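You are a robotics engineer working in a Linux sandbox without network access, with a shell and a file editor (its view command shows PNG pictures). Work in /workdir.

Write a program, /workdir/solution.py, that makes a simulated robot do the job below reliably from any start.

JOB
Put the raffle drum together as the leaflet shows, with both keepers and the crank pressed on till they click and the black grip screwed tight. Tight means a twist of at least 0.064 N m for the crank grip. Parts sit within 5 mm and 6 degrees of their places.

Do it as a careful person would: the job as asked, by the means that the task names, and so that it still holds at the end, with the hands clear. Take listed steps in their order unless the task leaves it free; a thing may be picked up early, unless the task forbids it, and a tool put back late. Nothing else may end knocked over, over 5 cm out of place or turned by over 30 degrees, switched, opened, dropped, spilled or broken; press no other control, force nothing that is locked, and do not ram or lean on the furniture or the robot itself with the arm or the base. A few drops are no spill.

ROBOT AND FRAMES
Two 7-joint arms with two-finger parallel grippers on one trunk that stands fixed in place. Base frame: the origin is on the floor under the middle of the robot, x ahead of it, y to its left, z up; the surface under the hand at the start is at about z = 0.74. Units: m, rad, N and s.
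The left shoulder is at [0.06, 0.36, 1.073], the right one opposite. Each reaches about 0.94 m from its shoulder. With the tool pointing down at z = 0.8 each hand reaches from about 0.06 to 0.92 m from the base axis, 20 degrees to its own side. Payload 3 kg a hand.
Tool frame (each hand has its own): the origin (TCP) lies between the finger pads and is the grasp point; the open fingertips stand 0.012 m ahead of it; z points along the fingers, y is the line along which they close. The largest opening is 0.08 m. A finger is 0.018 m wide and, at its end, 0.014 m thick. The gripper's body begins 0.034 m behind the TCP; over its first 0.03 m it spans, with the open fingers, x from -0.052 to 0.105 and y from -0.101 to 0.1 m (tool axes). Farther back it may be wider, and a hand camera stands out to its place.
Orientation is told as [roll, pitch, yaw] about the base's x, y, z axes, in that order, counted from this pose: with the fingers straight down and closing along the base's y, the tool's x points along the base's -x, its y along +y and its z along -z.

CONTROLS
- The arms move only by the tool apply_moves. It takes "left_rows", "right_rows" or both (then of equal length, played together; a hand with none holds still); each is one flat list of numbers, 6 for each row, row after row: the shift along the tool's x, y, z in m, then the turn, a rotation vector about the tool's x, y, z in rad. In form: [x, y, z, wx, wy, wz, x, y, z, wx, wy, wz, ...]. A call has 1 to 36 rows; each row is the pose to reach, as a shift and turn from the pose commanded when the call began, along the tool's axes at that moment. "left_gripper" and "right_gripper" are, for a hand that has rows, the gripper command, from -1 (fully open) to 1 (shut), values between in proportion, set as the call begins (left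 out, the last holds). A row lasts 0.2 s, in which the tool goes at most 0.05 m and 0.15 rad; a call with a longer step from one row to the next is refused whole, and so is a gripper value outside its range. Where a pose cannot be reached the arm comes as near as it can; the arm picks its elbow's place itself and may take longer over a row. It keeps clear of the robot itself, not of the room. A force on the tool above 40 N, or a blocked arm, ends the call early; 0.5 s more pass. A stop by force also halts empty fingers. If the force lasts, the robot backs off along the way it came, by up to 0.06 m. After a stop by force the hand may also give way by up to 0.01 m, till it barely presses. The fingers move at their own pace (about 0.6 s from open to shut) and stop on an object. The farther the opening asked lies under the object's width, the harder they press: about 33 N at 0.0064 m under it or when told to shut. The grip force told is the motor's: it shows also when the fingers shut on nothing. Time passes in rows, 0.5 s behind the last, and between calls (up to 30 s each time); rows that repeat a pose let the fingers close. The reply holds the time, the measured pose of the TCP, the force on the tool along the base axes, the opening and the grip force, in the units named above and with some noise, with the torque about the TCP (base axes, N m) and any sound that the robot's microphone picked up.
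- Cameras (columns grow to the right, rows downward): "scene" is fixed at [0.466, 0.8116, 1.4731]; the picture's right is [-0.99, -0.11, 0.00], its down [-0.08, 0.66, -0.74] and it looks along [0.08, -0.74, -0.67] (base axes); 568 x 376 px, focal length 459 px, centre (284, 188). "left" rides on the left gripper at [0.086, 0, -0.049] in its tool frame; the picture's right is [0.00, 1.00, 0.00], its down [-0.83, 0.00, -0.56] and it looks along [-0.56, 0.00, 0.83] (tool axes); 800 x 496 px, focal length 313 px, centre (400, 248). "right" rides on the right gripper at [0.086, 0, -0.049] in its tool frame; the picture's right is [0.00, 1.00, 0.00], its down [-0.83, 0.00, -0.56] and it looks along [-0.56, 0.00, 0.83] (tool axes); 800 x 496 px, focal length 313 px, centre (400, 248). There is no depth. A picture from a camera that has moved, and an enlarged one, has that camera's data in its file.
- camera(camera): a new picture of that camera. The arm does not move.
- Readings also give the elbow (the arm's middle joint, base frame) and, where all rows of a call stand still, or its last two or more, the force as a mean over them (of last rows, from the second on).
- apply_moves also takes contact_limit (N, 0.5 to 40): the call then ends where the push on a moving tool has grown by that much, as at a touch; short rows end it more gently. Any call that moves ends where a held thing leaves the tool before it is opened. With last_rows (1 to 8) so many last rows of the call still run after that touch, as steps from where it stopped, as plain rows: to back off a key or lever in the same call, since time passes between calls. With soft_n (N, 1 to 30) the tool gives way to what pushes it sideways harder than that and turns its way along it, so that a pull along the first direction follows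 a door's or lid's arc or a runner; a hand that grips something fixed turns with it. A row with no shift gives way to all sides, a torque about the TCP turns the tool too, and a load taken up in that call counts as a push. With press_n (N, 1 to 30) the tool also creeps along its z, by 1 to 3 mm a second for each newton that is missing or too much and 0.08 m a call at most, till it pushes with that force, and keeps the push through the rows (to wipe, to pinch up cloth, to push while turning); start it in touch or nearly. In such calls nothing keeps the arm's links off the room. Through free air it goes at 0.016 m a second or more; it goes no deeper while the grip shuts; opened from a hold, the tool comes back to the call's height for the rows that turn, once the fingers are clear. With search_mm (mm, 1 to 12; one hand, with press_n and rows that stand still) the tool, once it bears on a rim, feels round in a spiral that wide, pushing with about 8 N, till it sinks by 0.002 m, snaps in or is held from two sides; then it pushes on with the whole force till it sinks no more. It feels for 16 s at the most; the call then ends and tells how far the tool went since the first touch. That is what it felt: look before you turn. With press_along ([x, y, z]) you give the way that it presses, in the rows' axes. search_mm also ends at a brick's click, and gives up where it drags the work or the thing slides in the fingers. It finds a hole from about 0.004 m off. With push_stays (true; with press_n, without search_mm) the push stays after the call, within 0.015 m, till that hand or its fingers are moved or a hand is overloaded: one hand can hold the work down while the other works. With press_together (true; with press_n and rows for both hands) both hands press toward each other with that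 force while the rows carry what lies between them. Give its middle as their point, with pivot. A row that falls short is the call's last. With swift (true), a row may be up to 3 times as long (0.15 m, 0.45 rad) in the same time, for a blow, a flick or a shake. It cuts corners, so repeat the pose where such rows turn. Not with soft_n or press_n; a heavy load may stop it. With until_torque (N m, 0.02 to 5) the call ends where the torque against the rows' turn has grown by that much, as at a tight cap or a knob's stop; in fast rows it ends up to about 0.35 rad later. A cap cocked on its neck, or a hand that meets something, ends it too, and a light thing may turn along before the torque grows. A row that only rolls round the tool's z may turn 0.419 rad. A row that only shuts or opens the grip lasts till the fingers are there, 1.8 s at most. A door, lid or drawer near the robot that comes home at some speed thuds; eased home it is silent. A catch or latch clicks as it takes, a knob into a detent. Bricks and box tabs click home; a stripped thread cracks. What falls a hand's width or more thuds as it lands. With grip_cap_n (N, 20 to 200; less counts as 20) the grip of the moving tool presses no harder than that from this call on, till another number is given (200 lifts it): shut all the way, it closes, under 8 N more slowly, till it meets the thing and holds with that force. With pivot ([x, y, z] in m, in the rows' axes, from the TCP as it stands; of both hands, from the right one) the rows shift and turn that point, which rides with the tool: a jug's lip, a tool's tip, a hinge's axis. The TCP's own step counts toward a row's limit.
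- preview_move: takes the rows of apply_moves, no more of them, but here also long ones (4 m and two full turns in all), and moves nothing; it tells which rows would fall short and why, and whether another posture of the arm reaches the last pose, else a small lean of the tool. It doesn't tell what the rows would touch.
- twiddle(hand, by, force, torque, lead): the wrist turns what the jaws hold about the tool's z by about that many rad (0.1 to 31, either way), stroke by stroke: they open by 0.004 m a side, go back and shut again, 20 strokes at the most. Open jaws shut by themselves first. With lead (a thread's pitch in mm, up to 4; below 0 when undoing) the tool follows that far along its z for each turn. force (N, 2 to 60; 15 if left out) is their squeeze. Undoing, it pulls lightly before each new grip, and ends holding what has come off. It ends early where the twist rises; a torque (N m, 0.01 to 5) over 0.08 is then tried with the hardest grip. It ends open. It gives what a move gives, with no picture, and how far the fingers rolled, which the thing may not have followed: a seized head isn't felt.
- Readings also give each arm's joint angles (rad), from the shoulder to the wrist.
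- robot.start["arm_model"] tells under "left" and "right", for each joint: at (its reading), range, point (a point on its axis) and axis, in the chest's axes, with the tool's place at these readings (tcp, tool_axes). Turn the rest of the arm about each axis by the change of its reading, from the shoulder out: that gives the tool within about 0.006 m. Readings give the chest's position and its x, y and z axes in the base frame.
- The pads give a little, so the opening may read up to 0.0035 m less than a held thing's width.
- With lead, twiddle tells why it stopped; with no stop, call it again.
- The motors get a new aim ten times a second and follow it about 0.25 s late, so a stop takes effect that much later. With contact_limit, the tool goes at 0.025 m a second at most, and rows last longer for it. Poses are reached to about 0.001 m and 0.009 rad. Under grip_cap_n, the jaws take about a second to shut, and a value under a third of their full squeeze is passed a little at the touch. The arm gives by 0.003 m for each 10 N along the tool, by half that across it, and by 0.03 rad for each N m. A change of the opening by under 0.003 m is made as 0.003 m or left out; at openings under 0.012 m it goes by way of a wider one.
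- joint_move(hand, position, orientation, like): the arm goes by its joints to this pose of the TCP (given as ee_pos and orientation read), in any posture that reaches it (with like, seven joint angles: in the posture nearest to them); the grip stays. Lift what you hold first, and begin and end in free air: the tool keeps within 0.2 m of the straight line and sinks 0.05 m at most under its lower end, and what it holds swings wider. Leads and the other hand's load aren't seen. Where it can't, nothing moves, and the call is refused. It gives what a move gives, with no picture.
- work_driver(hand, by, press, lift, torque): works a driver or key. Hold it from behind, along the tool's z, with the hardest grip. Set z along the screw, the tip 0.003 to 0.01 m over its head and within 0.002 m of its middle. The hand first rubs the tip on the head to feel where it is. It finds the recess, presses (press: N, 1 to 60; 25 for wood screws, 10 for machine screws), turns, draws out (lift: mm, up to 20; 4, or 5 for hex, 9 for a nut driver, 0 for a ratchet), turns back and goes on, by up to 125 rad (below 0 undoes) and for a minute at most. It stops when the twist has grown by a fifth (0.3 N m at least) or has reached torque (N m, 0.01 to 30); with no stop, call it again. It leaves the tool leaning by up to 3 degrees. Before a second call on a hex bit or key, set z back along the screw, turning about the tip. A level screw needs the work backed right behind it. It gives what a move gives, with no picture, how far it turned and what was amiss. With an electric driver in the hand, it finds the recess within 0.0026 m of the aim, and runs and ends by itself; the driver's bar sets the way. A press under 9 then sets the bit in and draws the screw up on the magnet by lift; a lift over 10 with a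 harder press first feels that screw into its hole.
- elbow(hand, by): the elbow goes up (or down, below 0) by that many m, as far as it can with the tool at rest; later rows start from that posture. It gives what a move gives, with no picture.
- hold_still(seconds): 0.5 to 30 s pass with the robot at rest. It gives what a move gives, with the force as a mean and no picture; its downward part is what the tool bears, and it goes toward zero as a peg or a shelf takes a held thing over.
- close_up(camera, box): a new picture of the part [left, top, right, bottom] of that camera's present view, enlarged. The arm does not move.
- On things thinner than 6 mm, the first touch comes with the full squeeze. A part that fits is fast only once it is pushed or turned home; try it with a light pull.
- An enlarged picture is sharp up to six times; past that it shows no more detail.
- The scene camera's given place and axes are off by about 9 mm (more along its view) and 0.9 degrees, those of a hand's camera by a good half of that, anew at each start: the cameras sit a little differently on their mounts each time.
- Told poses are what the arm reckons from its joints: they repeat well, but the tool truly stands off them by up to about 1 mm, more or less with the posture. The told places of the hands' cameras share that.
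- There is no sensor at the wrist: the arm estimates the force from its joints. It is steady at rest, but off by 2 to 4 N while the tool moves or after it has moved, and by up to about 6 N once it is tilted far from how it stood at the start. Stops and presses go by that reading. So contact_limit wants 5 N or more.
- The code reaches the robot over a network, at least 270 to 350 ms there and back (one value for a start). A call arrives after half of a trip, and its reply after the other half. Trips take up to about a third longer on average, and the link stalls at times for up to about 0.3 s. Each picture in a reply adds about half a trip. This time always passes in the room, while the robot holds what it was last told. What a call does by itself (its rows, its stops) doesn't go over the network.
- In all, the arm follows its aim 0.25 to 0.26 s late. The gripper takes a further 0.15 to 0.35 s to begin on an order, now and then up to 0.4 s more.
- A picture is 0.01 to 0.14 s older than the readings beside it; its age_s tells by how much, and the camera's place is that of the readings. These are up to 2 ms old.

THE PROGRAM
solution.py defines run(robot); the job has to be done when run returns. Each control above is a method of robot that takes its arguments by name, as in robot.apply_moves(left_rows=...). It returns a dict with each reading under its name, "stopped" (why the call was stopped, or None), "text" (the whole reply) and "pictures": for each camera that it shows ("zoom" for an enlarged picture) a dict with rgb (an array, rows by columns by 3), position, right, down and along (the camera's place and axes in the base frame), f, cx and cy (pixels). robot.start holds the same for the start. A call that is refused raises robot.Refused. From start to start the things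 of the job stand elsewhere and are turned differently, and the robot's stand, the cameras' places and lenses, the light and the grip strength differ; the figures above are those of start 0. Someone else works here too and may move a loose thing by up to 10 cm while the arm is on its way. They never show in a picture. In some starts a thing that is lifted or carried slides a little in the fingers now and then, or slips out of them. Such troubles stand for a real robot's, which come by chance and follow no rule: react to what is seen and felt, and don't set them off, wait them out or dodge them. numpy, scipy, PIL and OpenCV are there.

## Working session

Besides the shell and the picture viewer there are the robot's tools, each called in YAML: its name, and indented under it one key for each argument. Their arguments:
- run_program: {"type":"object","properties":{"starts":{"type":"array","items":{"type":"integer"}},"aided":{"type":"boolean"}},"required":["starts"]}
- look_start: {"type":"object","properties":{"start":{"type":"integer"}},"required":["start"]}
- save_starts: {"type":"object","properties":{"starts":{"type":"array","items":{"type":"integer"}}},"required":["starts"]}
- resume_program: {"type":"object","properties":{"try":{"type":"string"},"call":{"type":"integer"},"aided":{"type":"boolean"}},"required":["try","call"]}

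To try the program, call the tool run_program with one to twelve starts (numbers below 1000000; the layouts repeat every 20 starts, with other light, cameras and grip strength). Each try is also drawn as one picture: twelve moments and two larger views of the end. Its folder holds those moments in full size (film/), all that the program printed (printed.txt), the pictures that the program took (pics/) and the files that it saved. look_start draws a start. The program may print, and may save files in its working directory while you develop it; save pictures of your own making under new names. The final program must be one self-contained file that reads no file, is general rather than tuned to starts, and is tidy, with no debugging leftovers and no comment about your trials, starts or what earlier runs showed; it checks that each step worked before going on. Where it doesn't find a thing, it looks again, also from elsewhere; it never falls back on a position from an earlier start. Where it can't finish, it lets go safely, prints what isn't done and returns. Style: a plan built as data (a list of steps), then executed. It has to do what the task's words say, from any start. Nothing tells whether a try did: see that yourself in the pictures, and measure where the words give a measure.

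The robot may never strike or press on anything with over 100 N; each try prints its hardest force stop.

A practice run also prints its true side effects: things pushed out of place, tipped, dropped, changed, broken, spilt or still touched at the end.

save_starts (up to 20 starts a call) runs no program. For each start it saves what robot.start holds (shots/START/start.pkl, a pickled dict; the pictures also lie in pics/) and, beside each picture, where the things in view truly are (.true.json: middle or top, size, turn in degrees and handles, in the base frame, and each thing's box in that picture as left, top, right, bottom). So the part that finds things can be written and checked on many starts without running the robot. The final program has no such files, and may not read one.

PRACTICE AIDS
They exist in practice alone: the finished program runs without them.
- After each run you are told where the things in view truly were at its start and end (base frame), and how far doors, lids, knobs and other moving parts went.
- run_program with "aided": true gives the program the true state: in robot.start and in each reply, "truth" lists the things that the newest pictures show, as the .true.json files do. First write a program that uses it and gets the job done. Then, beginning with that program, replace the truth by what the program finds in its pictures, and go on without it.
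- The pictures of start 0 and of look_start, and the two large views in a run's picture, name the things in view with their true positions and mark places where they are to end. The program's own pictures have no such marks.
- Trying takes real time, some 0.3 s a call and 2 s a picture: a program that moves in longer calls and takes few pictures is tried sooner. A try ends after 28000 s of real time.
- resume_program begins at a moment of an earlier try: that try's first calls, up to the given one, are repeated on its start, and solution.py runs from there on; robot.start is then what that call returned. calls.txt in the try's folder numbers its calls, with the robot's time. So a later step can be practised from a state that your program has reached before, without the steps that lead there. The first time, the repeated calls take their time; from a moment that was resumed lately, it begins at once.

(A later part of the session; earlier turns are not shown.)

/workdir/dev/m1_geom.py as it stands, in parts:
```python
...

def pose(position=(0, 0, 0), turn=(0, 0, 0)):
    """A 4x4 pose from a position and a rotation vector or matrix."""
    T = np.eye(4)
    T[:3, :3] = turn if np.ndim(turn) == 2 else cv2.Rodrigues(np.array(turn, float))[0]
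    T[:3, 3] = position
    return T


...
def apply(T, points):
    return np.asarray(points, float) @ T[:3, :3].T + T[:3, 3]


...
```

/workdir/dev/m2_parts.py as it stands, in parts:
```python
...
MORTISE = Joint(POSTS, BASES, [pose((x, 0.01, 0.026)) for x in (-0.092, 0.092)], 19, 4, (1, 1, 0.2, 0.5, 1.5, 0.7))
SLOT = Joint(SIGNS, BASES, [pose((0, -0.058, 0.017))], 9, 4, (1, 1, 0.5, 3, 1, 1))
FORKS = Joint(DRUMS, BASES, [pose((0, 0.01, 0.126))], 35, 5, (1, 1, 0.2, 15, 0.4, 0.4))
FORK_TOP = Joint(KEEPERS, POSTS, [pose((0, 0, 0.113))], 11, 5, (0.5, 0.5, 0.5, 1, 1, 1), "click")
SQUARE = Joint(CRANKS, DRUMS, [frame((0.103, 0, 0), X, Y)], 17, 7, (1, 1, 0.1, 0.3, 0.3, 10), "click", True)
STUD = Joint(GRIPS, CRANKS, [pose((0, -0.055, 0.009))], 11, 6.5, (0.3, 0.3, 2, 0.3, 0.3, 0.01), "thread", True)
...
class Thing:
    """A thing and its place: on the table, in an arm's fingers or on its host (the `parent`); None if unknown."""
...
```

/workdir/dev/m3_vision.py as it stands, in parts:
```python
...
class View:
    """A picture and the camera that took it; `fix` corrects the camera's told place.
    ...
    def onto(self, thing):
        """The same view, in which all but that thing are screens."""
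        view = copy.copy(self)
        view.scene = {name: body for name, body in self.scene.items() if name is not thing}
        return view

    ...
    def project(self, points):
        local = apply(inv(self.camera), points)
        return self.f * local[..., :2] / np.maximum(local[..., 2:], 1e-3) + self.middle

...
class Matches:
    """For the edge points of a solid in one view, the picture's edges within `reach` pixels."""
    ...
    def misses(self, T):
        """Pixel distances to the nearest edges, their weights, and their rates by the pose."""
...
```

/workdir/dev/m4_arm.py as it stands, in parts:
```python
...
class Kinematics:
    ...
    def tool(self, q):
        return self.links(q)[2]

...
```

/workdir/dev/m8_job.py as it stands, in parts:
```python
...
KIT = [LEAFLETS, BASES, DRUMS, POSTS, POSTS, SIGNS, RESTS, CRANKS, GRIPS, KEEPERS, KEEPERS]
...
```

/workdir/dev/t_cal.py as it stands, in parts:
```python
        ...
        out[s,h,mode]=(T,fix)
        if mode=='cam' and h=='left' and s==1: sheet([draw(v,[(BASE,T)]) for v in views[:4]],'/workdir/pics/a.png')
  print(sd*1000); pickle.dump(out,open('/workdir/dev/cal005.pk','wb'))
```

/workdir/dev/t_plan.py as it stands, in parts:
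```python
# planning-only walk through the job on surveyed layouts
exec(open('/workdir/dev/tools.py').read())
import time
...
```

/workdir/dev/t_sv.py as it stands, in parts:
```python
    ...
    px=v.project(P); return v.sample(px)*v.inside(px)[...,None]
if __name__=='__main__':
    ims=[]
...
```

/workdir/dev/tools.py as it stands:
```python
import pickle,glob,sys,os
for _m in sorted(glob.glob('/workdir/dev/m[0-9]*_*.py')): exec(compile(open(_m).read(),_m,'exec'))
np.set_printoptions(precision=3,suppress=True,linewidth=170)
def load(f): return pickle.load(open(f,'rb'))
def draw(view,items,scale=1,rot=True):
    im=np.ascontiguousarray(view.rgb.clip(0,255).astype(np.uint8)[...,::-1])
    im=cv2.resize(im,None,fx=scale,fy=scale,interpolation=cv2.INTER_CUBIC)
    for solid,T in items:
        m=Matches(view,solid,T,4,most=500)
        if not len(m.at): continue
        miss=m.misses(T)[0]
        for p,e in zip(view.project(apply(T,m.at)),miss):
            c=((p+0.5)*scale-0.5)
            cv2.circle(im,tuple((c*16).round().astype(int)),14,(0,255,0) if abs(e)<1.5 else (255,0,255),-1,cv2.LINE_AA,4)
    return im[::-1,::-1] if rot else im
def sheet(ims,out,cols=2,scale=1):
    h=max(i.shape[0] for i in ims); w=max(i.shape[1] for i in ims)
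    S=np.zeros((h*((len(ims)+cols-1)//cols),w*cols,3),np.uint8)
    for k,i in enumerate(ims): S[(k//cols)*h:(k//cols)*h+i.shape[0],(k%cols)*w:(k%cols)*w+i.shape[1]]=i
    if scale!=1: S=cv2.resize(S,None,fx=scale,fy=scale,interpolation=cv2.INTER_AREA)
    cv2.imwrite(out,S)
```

```bash
cd /workdir && cut -c1-190 runs/023_start0/log.txt | grep -v -E '\. [lr] (line|jaws)'
```

```text
   0.0  SURVEY
   6.9   cal left [4.3 2.5 10.6 | 0.5 0.2 -0.0]
  20.7   cal right [-0.9 -2.3 -11.2 | 0.2 -0.1 0.4]
  31.9   search leaflet ([0.954, 0.041, 0.74], 0.91)
  31.9   search base ([0.691, 0.147, 0.74], 0.98)
  31.9   search drum ([0.751, 0.396, 0.795], 0.83)
  31.9   search post ([0.652, -0.144, 0.746], 0.96)
  31.9   search post ([0.65, -0.061, 0.746], 0.89)
  31.9   search sign ([0.551, 0.244, 0.745], 0.88)
  31.9   search crank ([0.537, -0.023, 0.74], 0.92)
  31.9   search grip ([0.505, 0.049, 0.75], 0.83)
  31.9   search keeper ([0.487, 0.118, 0.74], 0.94)
  31.9   search keeper ([0.489, 0.348, 0.74], 0.81)
  31.9  MOUNT post
  31.9   PICK post right g[5] c0.8 at[0.65, -0.061, 0.746]
  31.9    TAKE post right g[5] c0.8 at[0.65, -0.061, 0.746]
  51.7     sight post [4] 0.92/1.00 [0.1 -0.1 0.3 | -0.0 -0.0 0.0] 
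  56.9     . r touch [-0.4 0.2 0.2 | 0.0 0.1 0.2] F [-1.0, -0.9, 0.4] w61.9   
  56.9     sight post [4, 5] 0.75/1.00 [0.1 0.0 -0.0 | 0.1 -0.0 0.0] 
  58.5     . r touch [-0.3 0.3 0.2 | -0.0 0.1 0.3] F [-1.1, -1.1, 0.4] w61.9   
  62.1   HAND_OVER post left g[0] c0.6 at[0.566, 0.0, 0.94]
  72.1    load post 6 0.68 0.90 [-3.0 0.0 -0.1 | 0.0 -1.0 -0.1] vs grasp [-2.6 0.0 -0.1 | 0.0 -1.0 -0.1] SLID
  74.6    TAKE post left g[0] c0.6 at[0.566, 0.0, 0.94]
  81.2     sight post [7] 0.91/0.93 [0.9 0.2 -0.2 | 0.1 -0.4 0.4] 
  87.4     . l touch [-0.3 0.3 -0.2 | -0.2 0.2 0.3] F [0.8, -2.8, 1.5] w45.8   
  87.4     sight post [7, 8] 0.85/1.00 [0.1 -0.1 0.2 | -0.1 0.1 0.1] 
  89.1     . l touch [-0.4 0.3 -0.1 | -0.1 0.2 -0.2] F [1.9, -2.4, 0.4] w45.8   
 101.1   SEAT post left g[0] c0.3 at[0.691, 0.24, 0.766]
 103.5    load post 9 0.91 0.91 [-0.6 0.0 -0.0 | 0.1 0.1 0.3] vs grasp [-0.3 0.0 0.2 | 0.1 0.1 0.2] 
 103.5    sight base [9] 1.00/0.59 [0.9 -0.2 -0.0 | 0.0 0.0 0.0] 
 103.5    height 69.8
 107.8    . l touch [-0.5 -0.2 -0.3 | 0.0 0.1 -0.1] F [0.7, 0.2, -1.3] w30.1   
 107.8    load post 10 0.90 0.90 [-0.0 -0.0 -0.0 | 0.1 0.1 0.1] vs grasp [-0.3 -0.0 0.2 | 0.2 0.2 0.3] 
 107.8    sight base [9, 10] 1.00/0.59 [-0.1 0.1 -0.1 | 0.0 0.0 -0.0] 
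 107.8    height 27.4
 110.7    . l touch [-0.6 -0.4 -0.4 | 0.1 0.2 -0.1] F [0.6, 0.7, 0.6] w30.1   
 115.7    . l touch [-0.4 0.2 -2.4 | 0.1 0.2 -0.1] F [-1.4, 0.3, 3.8] w30.1   
 115.7    height 0.4
 119.2    sight base [11] 0.94/0.38 [-0.2 0.2 -0.1 | 0.0 -0.0 0.0] 
 119.2    sight post [11] 0.91/0.79 [0.2 -0.0 -0.0 | -0.0 0.0 0.3] seat[0.2 -0.0 -0.0 | -0.0 0.0 0.3]
 119.2   PICK post right g[5] c0.3 at[0.652, -0.144, 0.746]
 126.0    TAKE post right g[5] c0.3 at[0.652, -0.144, 0.746]
 132.6     sight post [12] 0.91/1.00 [0.0 -0.1 0.5 | -0.1 -0.0 -0.0] 
 137.8     . r touch [0.0 -0.2 -0.4 | -0.1 -0.1 -0.1] F [0.9, -2.2, 0.1] w61.6   
 137.8     sight post [12, 13] 0.84/1.00 [0.1 0.0 0.1 | 0.0 0.0 -0.0] 
 139.3     . r touch [-0.1 -0.2 -0.3 | -0.1 -0.1 -0.1] F [1.1, -2.2, -0.1] w61.6   
 143.1   HAND_OVER post left g[0] c0.6 at[0.566, 0.0, 0.94]
 153.5    load post 14 0.82 0.82 [-1.0 0.0 -0.0 | 0.1 -0.8 -0.3] vs grasp [-0.8 0.0 0.2 | 0.1 -0.8 -0.3] 
 155.1    TAKE post left g[0] c0.6 at[0.566, 0.0, 0.94]
 161.3     sight post [15] 0.87/0.94 [0.9 0.2 -0.4 | 0.0 -0.4 0.4] 
 167.2     . l touch [-0.2 0.2 -0.1 | -0.0 -0.2 -0.0] F [0.2, 0.9, -0.4] w45.8   
 167.2     sight post [15, 16] 0.86/1.00 [-0.0 -0.1 -0.4 | -0.0 -0.1 -0.0] 
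 168.9     . l touch [0.2 0.2 0.4 | 0.0 -0.3 -0.0] F [1.7, -0.4, -0.4] w45.8   
 181.2   SEAT post left g[0] c0.4 at[0.711, 0.056, 0.766]
 182.9    load post 17 0.91 0.91 [0.0 -0.0 0.0 | 0.1 -0.1 -0.5] vs grasp [-0.3 -0.0 -0.1 | 0.1 -0.1 -0.5] 
 182.9    sight base [17] 1.00/0.24 [0.2 -0.4 -0.0 | 0.0 -0.0 0.2] 
 182.9    height 69.3
 187.1    . l touch [-0.1 0.3 0.5 | 0.1 0.0 -0.2] F [-0.1, 1.0, -0.2] w30.1   
 187.1    load post 18 0.87 0.87 [-0.0 0.0 0.0 | -0.0 0.1 0.0] vs grasp [-0.3 -0.0 -0.1 | 0.0 0.1 -0.5] 
 187.1    sight base [17, 18] 0.99/0.24 [-0.0 0.1 -0.0 | 0.0 0.0 -0.0] 
 187.1    height 26.6
 189.8    . l touch [-0.3 0.2 0.5 | 0.1 0.2 -0.2] F [-0.5, -1.8, 0.2] w30.1   
 195.3    . l touch [-0.2 0.2 -2.9 | 0.1 0.2 -0.2] F [-0.4, -0.4, 1.0] w30.1 stopped in row 17 (left hand): the force on the tool changed by as muc  
 195.3    height 0.9
 198.7    sight base [19] 1.00/0.17 [-0.1 0.1 -0.0 | 0.0 0.0 -0.1] 
 198.7    sight post [19] 0.87/0.79 [0.1 0.2 -0.1 | 0.1 0.2 0.1] seat[0.1 0.2 -0.1 | 0.1 0.2 0.1]
 198.7  MOUNT sign
 198.7   PICK sign left g[0] c0.4 at[0.551, 0.244, 0.745]
 198.7    TAKE sign left g[0] c0.4 at[0.551, 0.244, 0.745]
 206.6     sight sign [20] 0.96/0.79 [0.4 0.1 0.0 | -0.0 0.0 -0.1] 
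 211.8     . l touch [0.3 0.2 -0.3 | 0.2 0.1 -0.1] F [-1.8, 1.1, 1.0] w22.0   
 211.8     sight sign [20, 21] 0.97/0.79 [-0.0 0.1 -0.0 | 0.0 0.0 0.0] 
 213.4     . l touch [0.4 0.1 -0.5 | 0.2 0.1 -0.1] F [-1.6, 1.2, 0.9] w22.0   
 216.7   SEAT sign left g[0] c0.3 at[0.633, 0.14, 0.757]
 220.2    load sign 22 0.95 0.95 [0.3 -0.2 -0.0 | -0.2 0.1 0.1] vs grasp [-0.1 -0.2 0.5 | -0.2 0.1 0.1] 
 220.2    sight base [22] 1.00/0.25 [-0.0 0.0 -0.0 | -0.0 0.0 -0.2] 
 220.2    height 58.3
 224.5    . l touch [-0.4 0.1 -0.3 | -0.3 -0.2 -0.1] F [0.4, -2.0, -1.0] w5.9   
 224.5    load sign 23 0.96 0.96 [-0.2 0.0 0.0 | -0.1 0.2 -0.1] vs grasp [-0.2 -0.1 0.5 | -0.3 0.3 0.0] 
 224.5    sight base [22, 23] 0.98/0.25 [-0.1 0.1 -0.0 | -0.0 0.0 0.0] 
 224.5    height 17.4
 227.5    . l touch [-0.3 -0.2 0.5 | -0.3 -0.0 -0.2] F [1.4, 1.1, -0.6] w5.9   
 231.4    . l touch [-0.2 -0.1 -1.9 | 0.1 0.1 -0.1] F [0.7, -1.0, 0.4] w5.9 stopped in row 10 (left hand): the force on the tool changed by as muc  
 231.4    height -0.1
 234.9    sight base [24] 1.00/0.20 [-0.1 0.2 -0.0 | -0.0 0.0 0.1] 
 234.9    sight sign [24] 0.97/0.55 [0.8 -0.4 0.2 | -0.0 -0.3 0.1] seat[0.8 -0.4 0.2 | -0.0 -0.3 0.1]
 234.9  MOUNT drum
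 234.9   PICK drum left g[0] c0.4 at[0.751, 0.396, 0.795]
 234.9    TAKE drum left g[0] c0.4 at[0.751, 0.396, 0.795]
 242.6     sight drum [25] 0.82/0.97 [0.5 -1.3 0.0 | -0.0 0.0 -0.6] 
 248.0     . l touch [-0.4 -0.0 -0.3 | -0.1 0.1 -0.1] F [0.5, 0.0, -0.3] w45.8   
 248.0     sight drum [25, 26] 0.85/0.97 [0.3 -0.2 0.3 | -0.0 0.2 0.1] 
 249.6     . l touch [0.1 0.2 -0.2 | -0.0 0.1 -0.1] F [0.5, 0.2, -0.4] w45.8   
 253.4   SEAT drum left g[0] c0.8 at[0.701, 0.148, 0.866]
 260.7    load drum 27 0.21 0.95 [-0.8 -0.1 0.9 | 0.0 14.5 0.2] vs grasp [-1.1 -0.1 0.9 | 0.0 14.7 0.2] SLID
 260.7    sight base [27] 0.60/0.27 [-0.5 -0.3 -0.0 | 0.0 0.0 -0.1] 
 260.7    height 66.0
 265.7    . l touch [0.2 0.1 0.1 | 0.0 0.1 0.2] F [-0.6, -2.6, -2.4] w21.3   
 265.7    load drum 28 0.96 1.00 [-0.3 0.0 0.4 | -0.1 1.9 -0.0] vs grasp [-1.4 -0.0 1.3 | -0.1 16.7 0.2] SLID
 265.7    sight base [27, 28] 0.73/0.27 [-0.1 -0.2 -0.0 | -0.0 0.0 -0.1] 
 265.7    height 40.1
 269.5    . l touch [-0.1 0.2 -0.1 | 0.1 0.0 -0.2] F [0.9, -0.8, -3.2] w21.3   
 277.0    . l touch [-1.3 0.5 -1.7 | 0.2 -0.5 -0.1] F [1.6, -0.6, -2.9] w21.3 stopped in row 27 (left hand): the force on the tool changed by as muc  
 277.0    height 0.7
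 280.4    sight base [29] 1.00/0.04 [-0.0 -0.6 -0.0 | -0.0 -0.0 0.2] 
 280.4    sight drum [29] 1.00/0.69 [0.3 0.9 -0.0 | -0.4 -0.1 -0.1] seat[0.3 0.9 -0.0 | -0.4 -0.1 -0.1]
 280.4  MOUNT keeper
 280.4   PICK keeper left g[0] c0.4 at[0.487, 0.118, 0.74]
 280.4    TAKE keeper left g[0] c0.4 at[0.487, 0.118, 0.74]
 288.6     sight keeper [30] 0.99/1.00 [1.0 -0.6 -0.1 | 0.0 0.0 -0.3] 
 293.8     . l touch [0.1 -0.1 -0.2 | 0.1 0.1 0.1] F [-0.4, -2.4, 0.2] w49.3   
 293.8     sight keeper [30, 31] 0.85/1.00 [-0.3 0.1 0.2 | 0.0 0.0 -0.1] 
 295.4     . l touch [0.2 -0.1 -0.0 | 0.1 0.1 0.1] F [-0.6, -2.4, 0.3] w49.3   
 299.2   SEAT keeper left g[0] c0.5 at[0.69, 0.239, 0.879]
 300.2    . l swing [-0.6 0.9 226.2 | -0.0 0.1 -0.0] F [-2.5, -0.9, -2.3] w0.0 stopped (left hand): the held thing left the tool; the commanded pose   POSTURE [ 0.18  0.38  0.29  2.4  -0.29 
 300.2  PRINT Setback while trying to press both keepers on till they click: the keeper slipped out of the fingers.
 300.2  SURVEY
 328.2   sight leaflet [32, 33, 34, 35] 0.93/0.41 [0.2 -0.1 0.0 | -0.0 0.0 -0.0] 
 328.2   sight base [32, 33, 34, 35] 0.98/0.58 [0.1 1.2 0.1 | -0.0 -0.0 0.1] 
 328.2   sight crank [32, 33, 34, 35] 0.90/1.00 [-0.1 -0.0 0.0 | 0.0 -0.0 -0.5] 
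 328.2   sight grip [32, 33, 34, 35] 0.89/1.00 [0.1 -0.3 -0.1 | 0.5 0.0 0.1] 
 328.2   sight keeper [32, 33, 34, 35] 0.81/1.00 [0.1 -0.3 -0.0 | 0.0 -0.0 0.2] 
 328.2   search keeper ([0.46, 0.151, 0.74], 0.87)
 328.2  MOUNT post
 328.2  MOUNT sign
 328.2  MOUNT drum
 328.2  MOUNT keeper
 328.2   PICK keeper left g[0] c0.5 at[0.46, 0.151, 0.74]
 328.2    TAKE keeper left g[0] c0.5 at[0.46, 0.151, 0.74]
 337.9     sight keeper [36] 0.72/1.00 [1.0 -0.2 -0.1 | 0.0 0.0 -0.9] 
 343.9     . l touch [0.1 -0.4 -0.2 | 0.2 0.2 -0.1] F [-0.8, 0.5, -1.0] w50.0   
 343.9     sight keeper [36, 37] 0.75/1.00 [0.7 0.0 -0.1 | -0.0 0.0 0.1] 
 345.4     . l touch [0.7 -0.1 -0.4 | 0.0 0.1 0.1] F [-0.6, 0.5, -1.0] w50.0   
 349.4   SEAT keeper left g[0] c0.5 at[0.691, 0.239, 0.879]
 355.4    load keeper 38 0.92 0.92 [-1.4 0.1 -0.0 | 0.1 -0.4 -0.3] vs grasp [-1.2 0.1 0.5 | 0.1 -0.4 -0.3] 
 355.4    sight base [38] 1.00/0.05 [-0.0 -0.3 -0.0 | 0.0 -0.0 -0.1] 
 355.4    sight post [38] 0.91/0.44 [-0.1 0.0 0.0 | 0.1 -0.1 -0.3] seat[0.1 -0.0 0.0 | 0.0 -0.1 -0.0]
 355.4    height 60.8
 359.7    . l touch [-0.2 -0.1 0.1 | 0.2 0.2 -0.1] F [-0.2, -0.5, 0.4] w35.7   
 359.7    load keeper 39 0.95 0.95 [0.1 0.1 -0.0 | -0.0 -0.6 0.1] vs grasp [-1.1 0.2 0.4 | 0.1 -0.9 -0.2] 
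 359.7    sight base [38, 39] 1.00/0.05 [-0.1 -0.3 -0.0 | 0.0 -0.0 -0.5] 
 359.7    sight post [38, 39] 0.90/0.44 [0.2 -0.3 -0.1 | 0.1 -0.0 0.2] seat[0.3 -0.3 -0.0 | 0.1 -0.1 0.2]
 359.7    height 19.0
 362.4    . l touch [-0.4 -0.0 -0.1 | -0.1 -0.1 0.1] F [-0.7, 1.1, -0.2] w35.7   
 365.5    . l touch [-0.7 0.1 -12.7 | 0.0 -0.1 0.1] F [0.8, 0.8, 1.5] w35.7 stopped in row 6 (left hand): the force on the tool changed by as much  
 365.5    height 10.7
 369.6    . l touch [0.5 0.6 -12.7 | 0.0 -0.1 0.1] F [-1.5, -0.6, -0.2] w35.7 stopped in row 6 (left hand): the force on the tool changed by as much  
 369.6    height 10.7
 373.9    . l touch [0.4 -0.7 -12.7 | 0.0 -0.1 0.1] F [0.7, -1.8, -1.0] w35.7 stopped in row 6 (left hand): the force on the tool changed by as much  
 373.9    height 10.7
 378.0    . l touch [-0.4 0.7 -12.7 | 0.0 -0.1 0.1] F [-0.3, -0.1, -0.9] w35.7 stopped in row 6 (left hand): the force on the tool changed by as much  
 378.0    height 10.7
 382.3    . l touch [0.9 -0.6 -12.8 | -0.1 0.2 -0.3] F [-1.2, -1.1, -0.1] w35.7 stopped in row 6 (left hand): the force on the tool changed by as much  
 382.3    height 10.8
 386.4    . l touch [-0.3 0.3 -12.7 | -0.1 0.2 0.2] F [-0.9, -0.4, -0.6] w35.7 stopped in row 6 (left hand): the force on the tool changed by as much  
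 386.4    height 10.7
 390.5    . l touch [-0.3 -0.5 -12.7 | -0.1 -0.2 0.2] F [0.9, -0.5, 0.5] w35.7 stopped in row 6 (left hand): the force on the tool changed by as much  
 390.5    height 10.7
 394.4    . l touch [0.8 -0.0 -12.5 | -0.1 0.2 -0.3] F [-1.2, -0.1, 0.0] w35.7 stopped in row 5 (left hand): the force on the tool changed by as much  
 394.4    height 10.5
 398.5    . l touch [0.1 0.7 -12.7 | 0.4 -0.2 0.2] F [-0.3, -0.1, 1.6] w35.7 stopped in row 6 (left hand): the force on the tool changed by as much  
 398.5    height 10.7
 402.5    . l touch [0.3 -0.3 -12.4 | -0.1 0.1 0.2] F [0.4, -0.7, -0.1] w35.7 stopped in row 5 (left hand): the force on the tool changed by as much  
 402.5    height 10.4
 406.6    . l touch [0.0 0.5 -12.8 | -0.1 0.2 -0.3] F [-1.4, -4.0, -0.4] w35.7 stopped in row 6 (left hand): the force on the tool changed by as much  
 406.6    height 10.8
 410.5    . l touch [0.5 -0.5 -12.6 | -0.1 -0.3 0.2] F [-2.1, 0.5, 0.4] w35.7 stopped in row 5 (left hand): the force on the tool changed by as much  
 410.5    height 10.6
 414.6    . l touch [0.1 0.5 -12.6 | -0.1 0.2 0.2] F [-1.6, -1.1, -0.9] w35.7 stopped in row 6 (left hand): the force on the tool changed by as much  
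 414.6    height 10.6
 415.6  PRINT Setback while trying to press both keepers on till they click: the keeper doesn't go in.
 417.3  PUT keeper left g[0] c0.4 at[0.516, -0.112, 0.74]
 421.4   load keeper 40 0.97 0.97 [-0.1 0.2 -0.0 | 0.0 -0.2 -0.0] vs grasp [-1.2 0.4 0.4 | 0.1 -1.1 -0.2] 
 425.7   . l touch [0.1 0.3 0.2 | -0.2 -0.0 -0.1] F [0.6, 0.6, -0.6] w35.7   
 427.7   . l touch [0.0 0.4 -0.2 | -0.2 -0.0 -0.1] F [-0.4, -1.2, 0.0] w35.7   
 436.5  PRINT Not done: press both keepers on till they click; press the crank on till it clicks; start the grip on the crank's stud; screw the grip tight; let the crank hang down; check the
 436.5  END real 384 cpu 31 views 41
```

View /workdir/runs/023_start0/film.png

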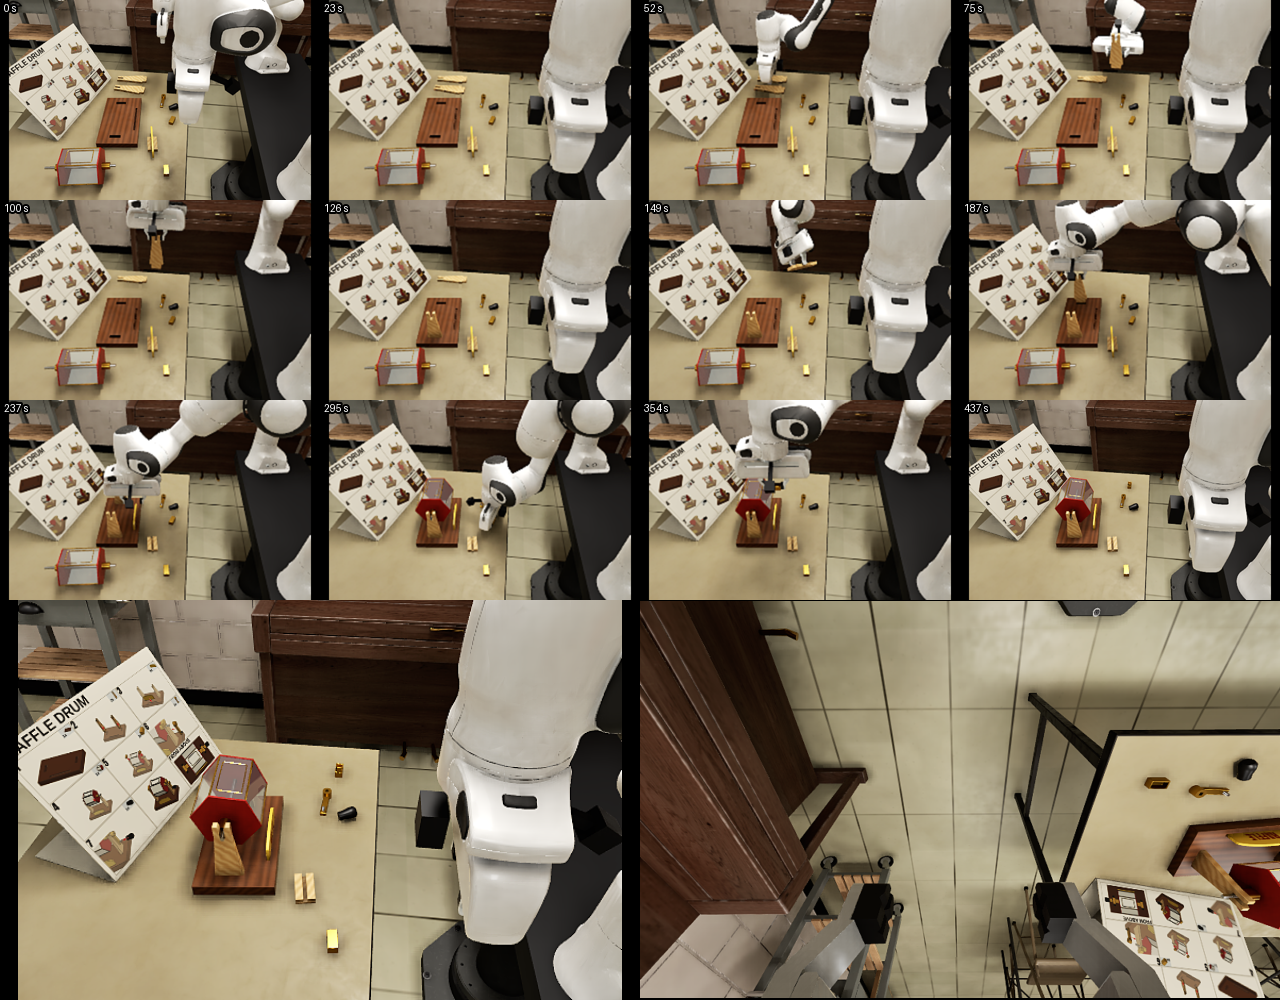

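```bash
cd /workdir && ls -la --time-style=full-iso runs/023_start0 | cut -c24-; ls -la --time-style=full-iso runs/023_start0/pics | cut -c24- | sed -n '4p;30p;60p;90p'; ls -d --time-style=full-iso -l runs/02[012]* | cut -c30-; head -5 runs/023_start0/calls.txt | cut -c1-200; sed -n '160,175p' runs/023_start0/calls.txt | cut -c1-220; grep -n "29[5-9]\.\|300\." runs/023_start0/log.txt | cut -c1-250
```

```text
nt    4096 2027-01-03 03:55:15.108163200 +0000 .
nt    4096 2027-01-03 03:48:32.968180380 +0000 ..
nt    5780 1970-01-01 00:00:00.000000000 +0000 calls.txt
nt    4096 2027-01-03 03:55:14.880163210 +0000 film
nt 1644693 1970-01-01 00:00:00.000000000 +0000 film.png
nt   19891 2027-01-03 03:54:59.008163888 +0000 log.txt
nt    4096 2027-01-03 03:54:45.325698931 +0000 pics
nt     395 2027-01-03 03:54:59.006248547 +0000 printed.txt
nt 1647255 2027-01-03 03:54:59.008163888 +0000 rec.pkl
nt   91231 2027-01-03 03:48:32.978899176 +0000 solution.py
t    191 1970-01-01 00:00:00.000000000 +0000 000_left.json
t    199 1970-01-01 00:00:00.000000000 +0000 035_zoom.json
t    199 1970-01-01 00:00:00.000000000 +0000 141_zoom.json
t    196 1970-01-01 00:00:00.000000000 +0000 220_right.json
 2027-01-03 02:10:55.412430621 +0000 runs/020_start1
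 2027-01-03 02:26:28.528390757 +0000 runs/021_start20
 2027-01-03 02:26:31.072390648 +0000 runs/021_start21
 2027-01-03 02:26:06.188391712 +0000 runs/021_start22
 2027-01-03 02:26:31.200390643 +0000 runs/021_start23
 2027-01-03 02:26:06.856391683 +0000 runs/021_start24
 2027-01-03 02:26:41.336390210 +0000 runs/021_start25
 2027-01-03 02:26:29.096390733 +0000 runs/021_start26
 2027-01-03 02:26:41.404390207 +0000 runs/021_start27
 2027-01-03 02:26:06.348391705 +0000 runs/021_start28
 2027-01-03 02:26:05.340391748 +0000 runs/021_start29
 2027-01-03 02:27:58.436386916 +0000 runs/022_start30
 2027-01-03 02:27:35.044387916 +0000 runs/022_start31
 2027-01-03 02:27:37.184387824 +0000 runs/022_start32
 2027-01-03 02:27:59.200386884 +0000 runs/022_start33
 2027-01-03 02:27:59.364386877 +0000 runs/022_start34
 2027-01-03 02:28:15.544386185 +0000 runs/022_start35
 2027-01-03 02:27:36.252387864 +0000 runs/022_start36
 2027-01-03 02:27:59.756386860 +0000 runs/022_start37
 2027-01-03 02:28:10.968386381 +0000 runs/022_start38
 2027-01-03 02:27:35.832387882 +0000 runs/022_start39
1 1.5 s joint_move
2 4.0 s joint_move
3 5.9 s joint_move
4 6.9 s apply_moves
5 7.3 s camera
160 278.4 s apply_moves
161 280.4 s apply_moves
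162 280.7 s close_up
163 283.3 s apply_moves
164 284.9 s joint_move
165 287.1 s joint_move
166 288.6 s joint_move
167 288.9 s close_up
168 290.1 s apply_moves
169 293.8 s apply_moves
170 294.1 s close_up
171 295.4 s apply_moves
172 297.3 s apply_moves
173 299.2 s apply_moves
174 300.2 s joint_move
175 302.9 s joint_move
165: 295.4     . l touch [0.2 -0.1 -0.0 | 0.1 0.1 0.1] F [-0.6, -2.4, 0.3] w49.3   
166: 297.3     . l jaws [0.2 -0.1 -0.0 | 0.1 0.1 0.1] F [-0.5, -2.5, 0.3] w35.3   
167: 299.2    . l line [-0.4 -0.4 0.2 | 0.1 0.0 0.1] F [-2.2, -0.9, -2.3] w27.6   
168: 299.2   SEAT keeper left g[0] c0.5 at[0.69, 0.239, 0.879]
169: 300.2    . l swing [-0.6 0.9 226.2 | -0.0 0.1 -0.0] F [-2.5, -0.9, -2.3] w0.0 stopped (left hand): the held thing left the tool; the commanded pose   POSTURE [ 0.18  0.38  0.29  2.4  -0.29  0.39 -2.68] [ 0.21 -0.12  0.3   2.32  0.04  0.94 -2.93]
170: 300.2  PRINT Setback while trying to press both keepers on till they click: the keeper slipped out of the fingers.
171: 300.2  SURVEY
```

```bash
cd /workdir && cat > dev/rec.py <<'EOF'
# offline access to a dev run: R=Rec('023_start0'); R.view(i); R.bench(state)
exec(open('/workdir/dev/tools.py').read())
import json
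class Tool:
    def __init__(s,T): s.T=T
class Rec:
    def __init__(s,d):
        s.d=glob.glob(f'/workdir/runs/{d}')[0]; s.views,s.rec,s.top,s.end,s.readings=load(s.d+'/rec.pkl'); s.files=None; s.cache={}
    def file(s,i):
        if s.files is None: s.files=[(f[:-5]+'.png',json.load(open(f))) for f in sorted(glob.glob(s.d+'/pics/*.json'))]
        v=s.views[i]
        for f,j in s.files:
            if np.abs(np.array(j['position'])-v['pic']['position']).max()<3e-4 and abs(j['f']-v['pic']['f'])<1 and int(cv2.imread(f).astype(np.int64).sum())==v['sum']: return f
    def things(s,state,tools):
        T=[Thing(k) for k in KIT]; J={j.part.name:j for j in (MORTISE,SLOT,FORKS,FORK_TOP,SQUARE,STUD)}
        for t,(p,par,j,seat) in zip(T,state):
            t.place,t.joint,t.seat=p,j and J[j],seat
            t.parent=None if par is None else Tool(tools[par=='right']) if isinstance(par,str) else T[par]
        return T
    def at(s,i): return s.things(s.views[i]['state'],s.views[i]['tools'])
    def view(s,i,things=None):
        m=s.views[i]; things=things or s.at(i)
        if i not in s.cache: s.cache[i]=View(dict(m['pic'],rgb=cv2.imread(s.file(i))[...,::-1]),m['fix'])
        v=copy.copy(s.cache[i]); v.id=i
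        v.scene={(n if k is None else things[k]):(globals()[name],T) for n,(k,name,T) in enumerate(m['scene'])}
        return v
    def show(s,ids,out='/workdir/pics/a.png',cols=2,scale=0.8,over=True):
        ims=[]
        for i in ids:
            T=s.at(i); v=s.view(i,T); im=np.ascontiguousarray(v.rgb.clip(0,255).astype(np.uint8)[...,::-1])
            for kind,k,vs,st,P,sc in s.rec*over:
                if vs[-1]==i or (len(vs)>2 and i in vs):
                    u=v.onto(T[k]); P=v.tool@P if kind=='load' else P; m=Matches(u,KIT[k].solid,P,4,most=200)
                    if len(m.at):
                        for p,e in zip(v.project(apply(P,m.at)),m.misses(P)[0]): cv2.circle(im,tuple((p*16).round().astype(int)),16,(0,255,0) if abs(e)<1.5 else (255,0,255),-1,cv2.LINE_AA,4)
            im=np.ascontiguousarray(im[::-1,::-1]); cv2.putText(im,str(i),(5,25),0,0.8,(255,255,0),2); ims.append(im)
        if out: sheet(ims,out,cols,scale)
        return ims
if __name__=='__main__' and sys.argv[0].endswith('rec.py'):
    ids=list(map(int,sys.argv[2:])); Rec(sys.argv[1]).show(ids,cols=2 if len(ids)<5 else 3,scale=0.8 if len(ids)<5 else 0.6,over=not os.environ.get('RAW'))
EOF
python3 dev/rec.py 023_start0 26 27 31 36 37 39
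```

```text
(no output)
```

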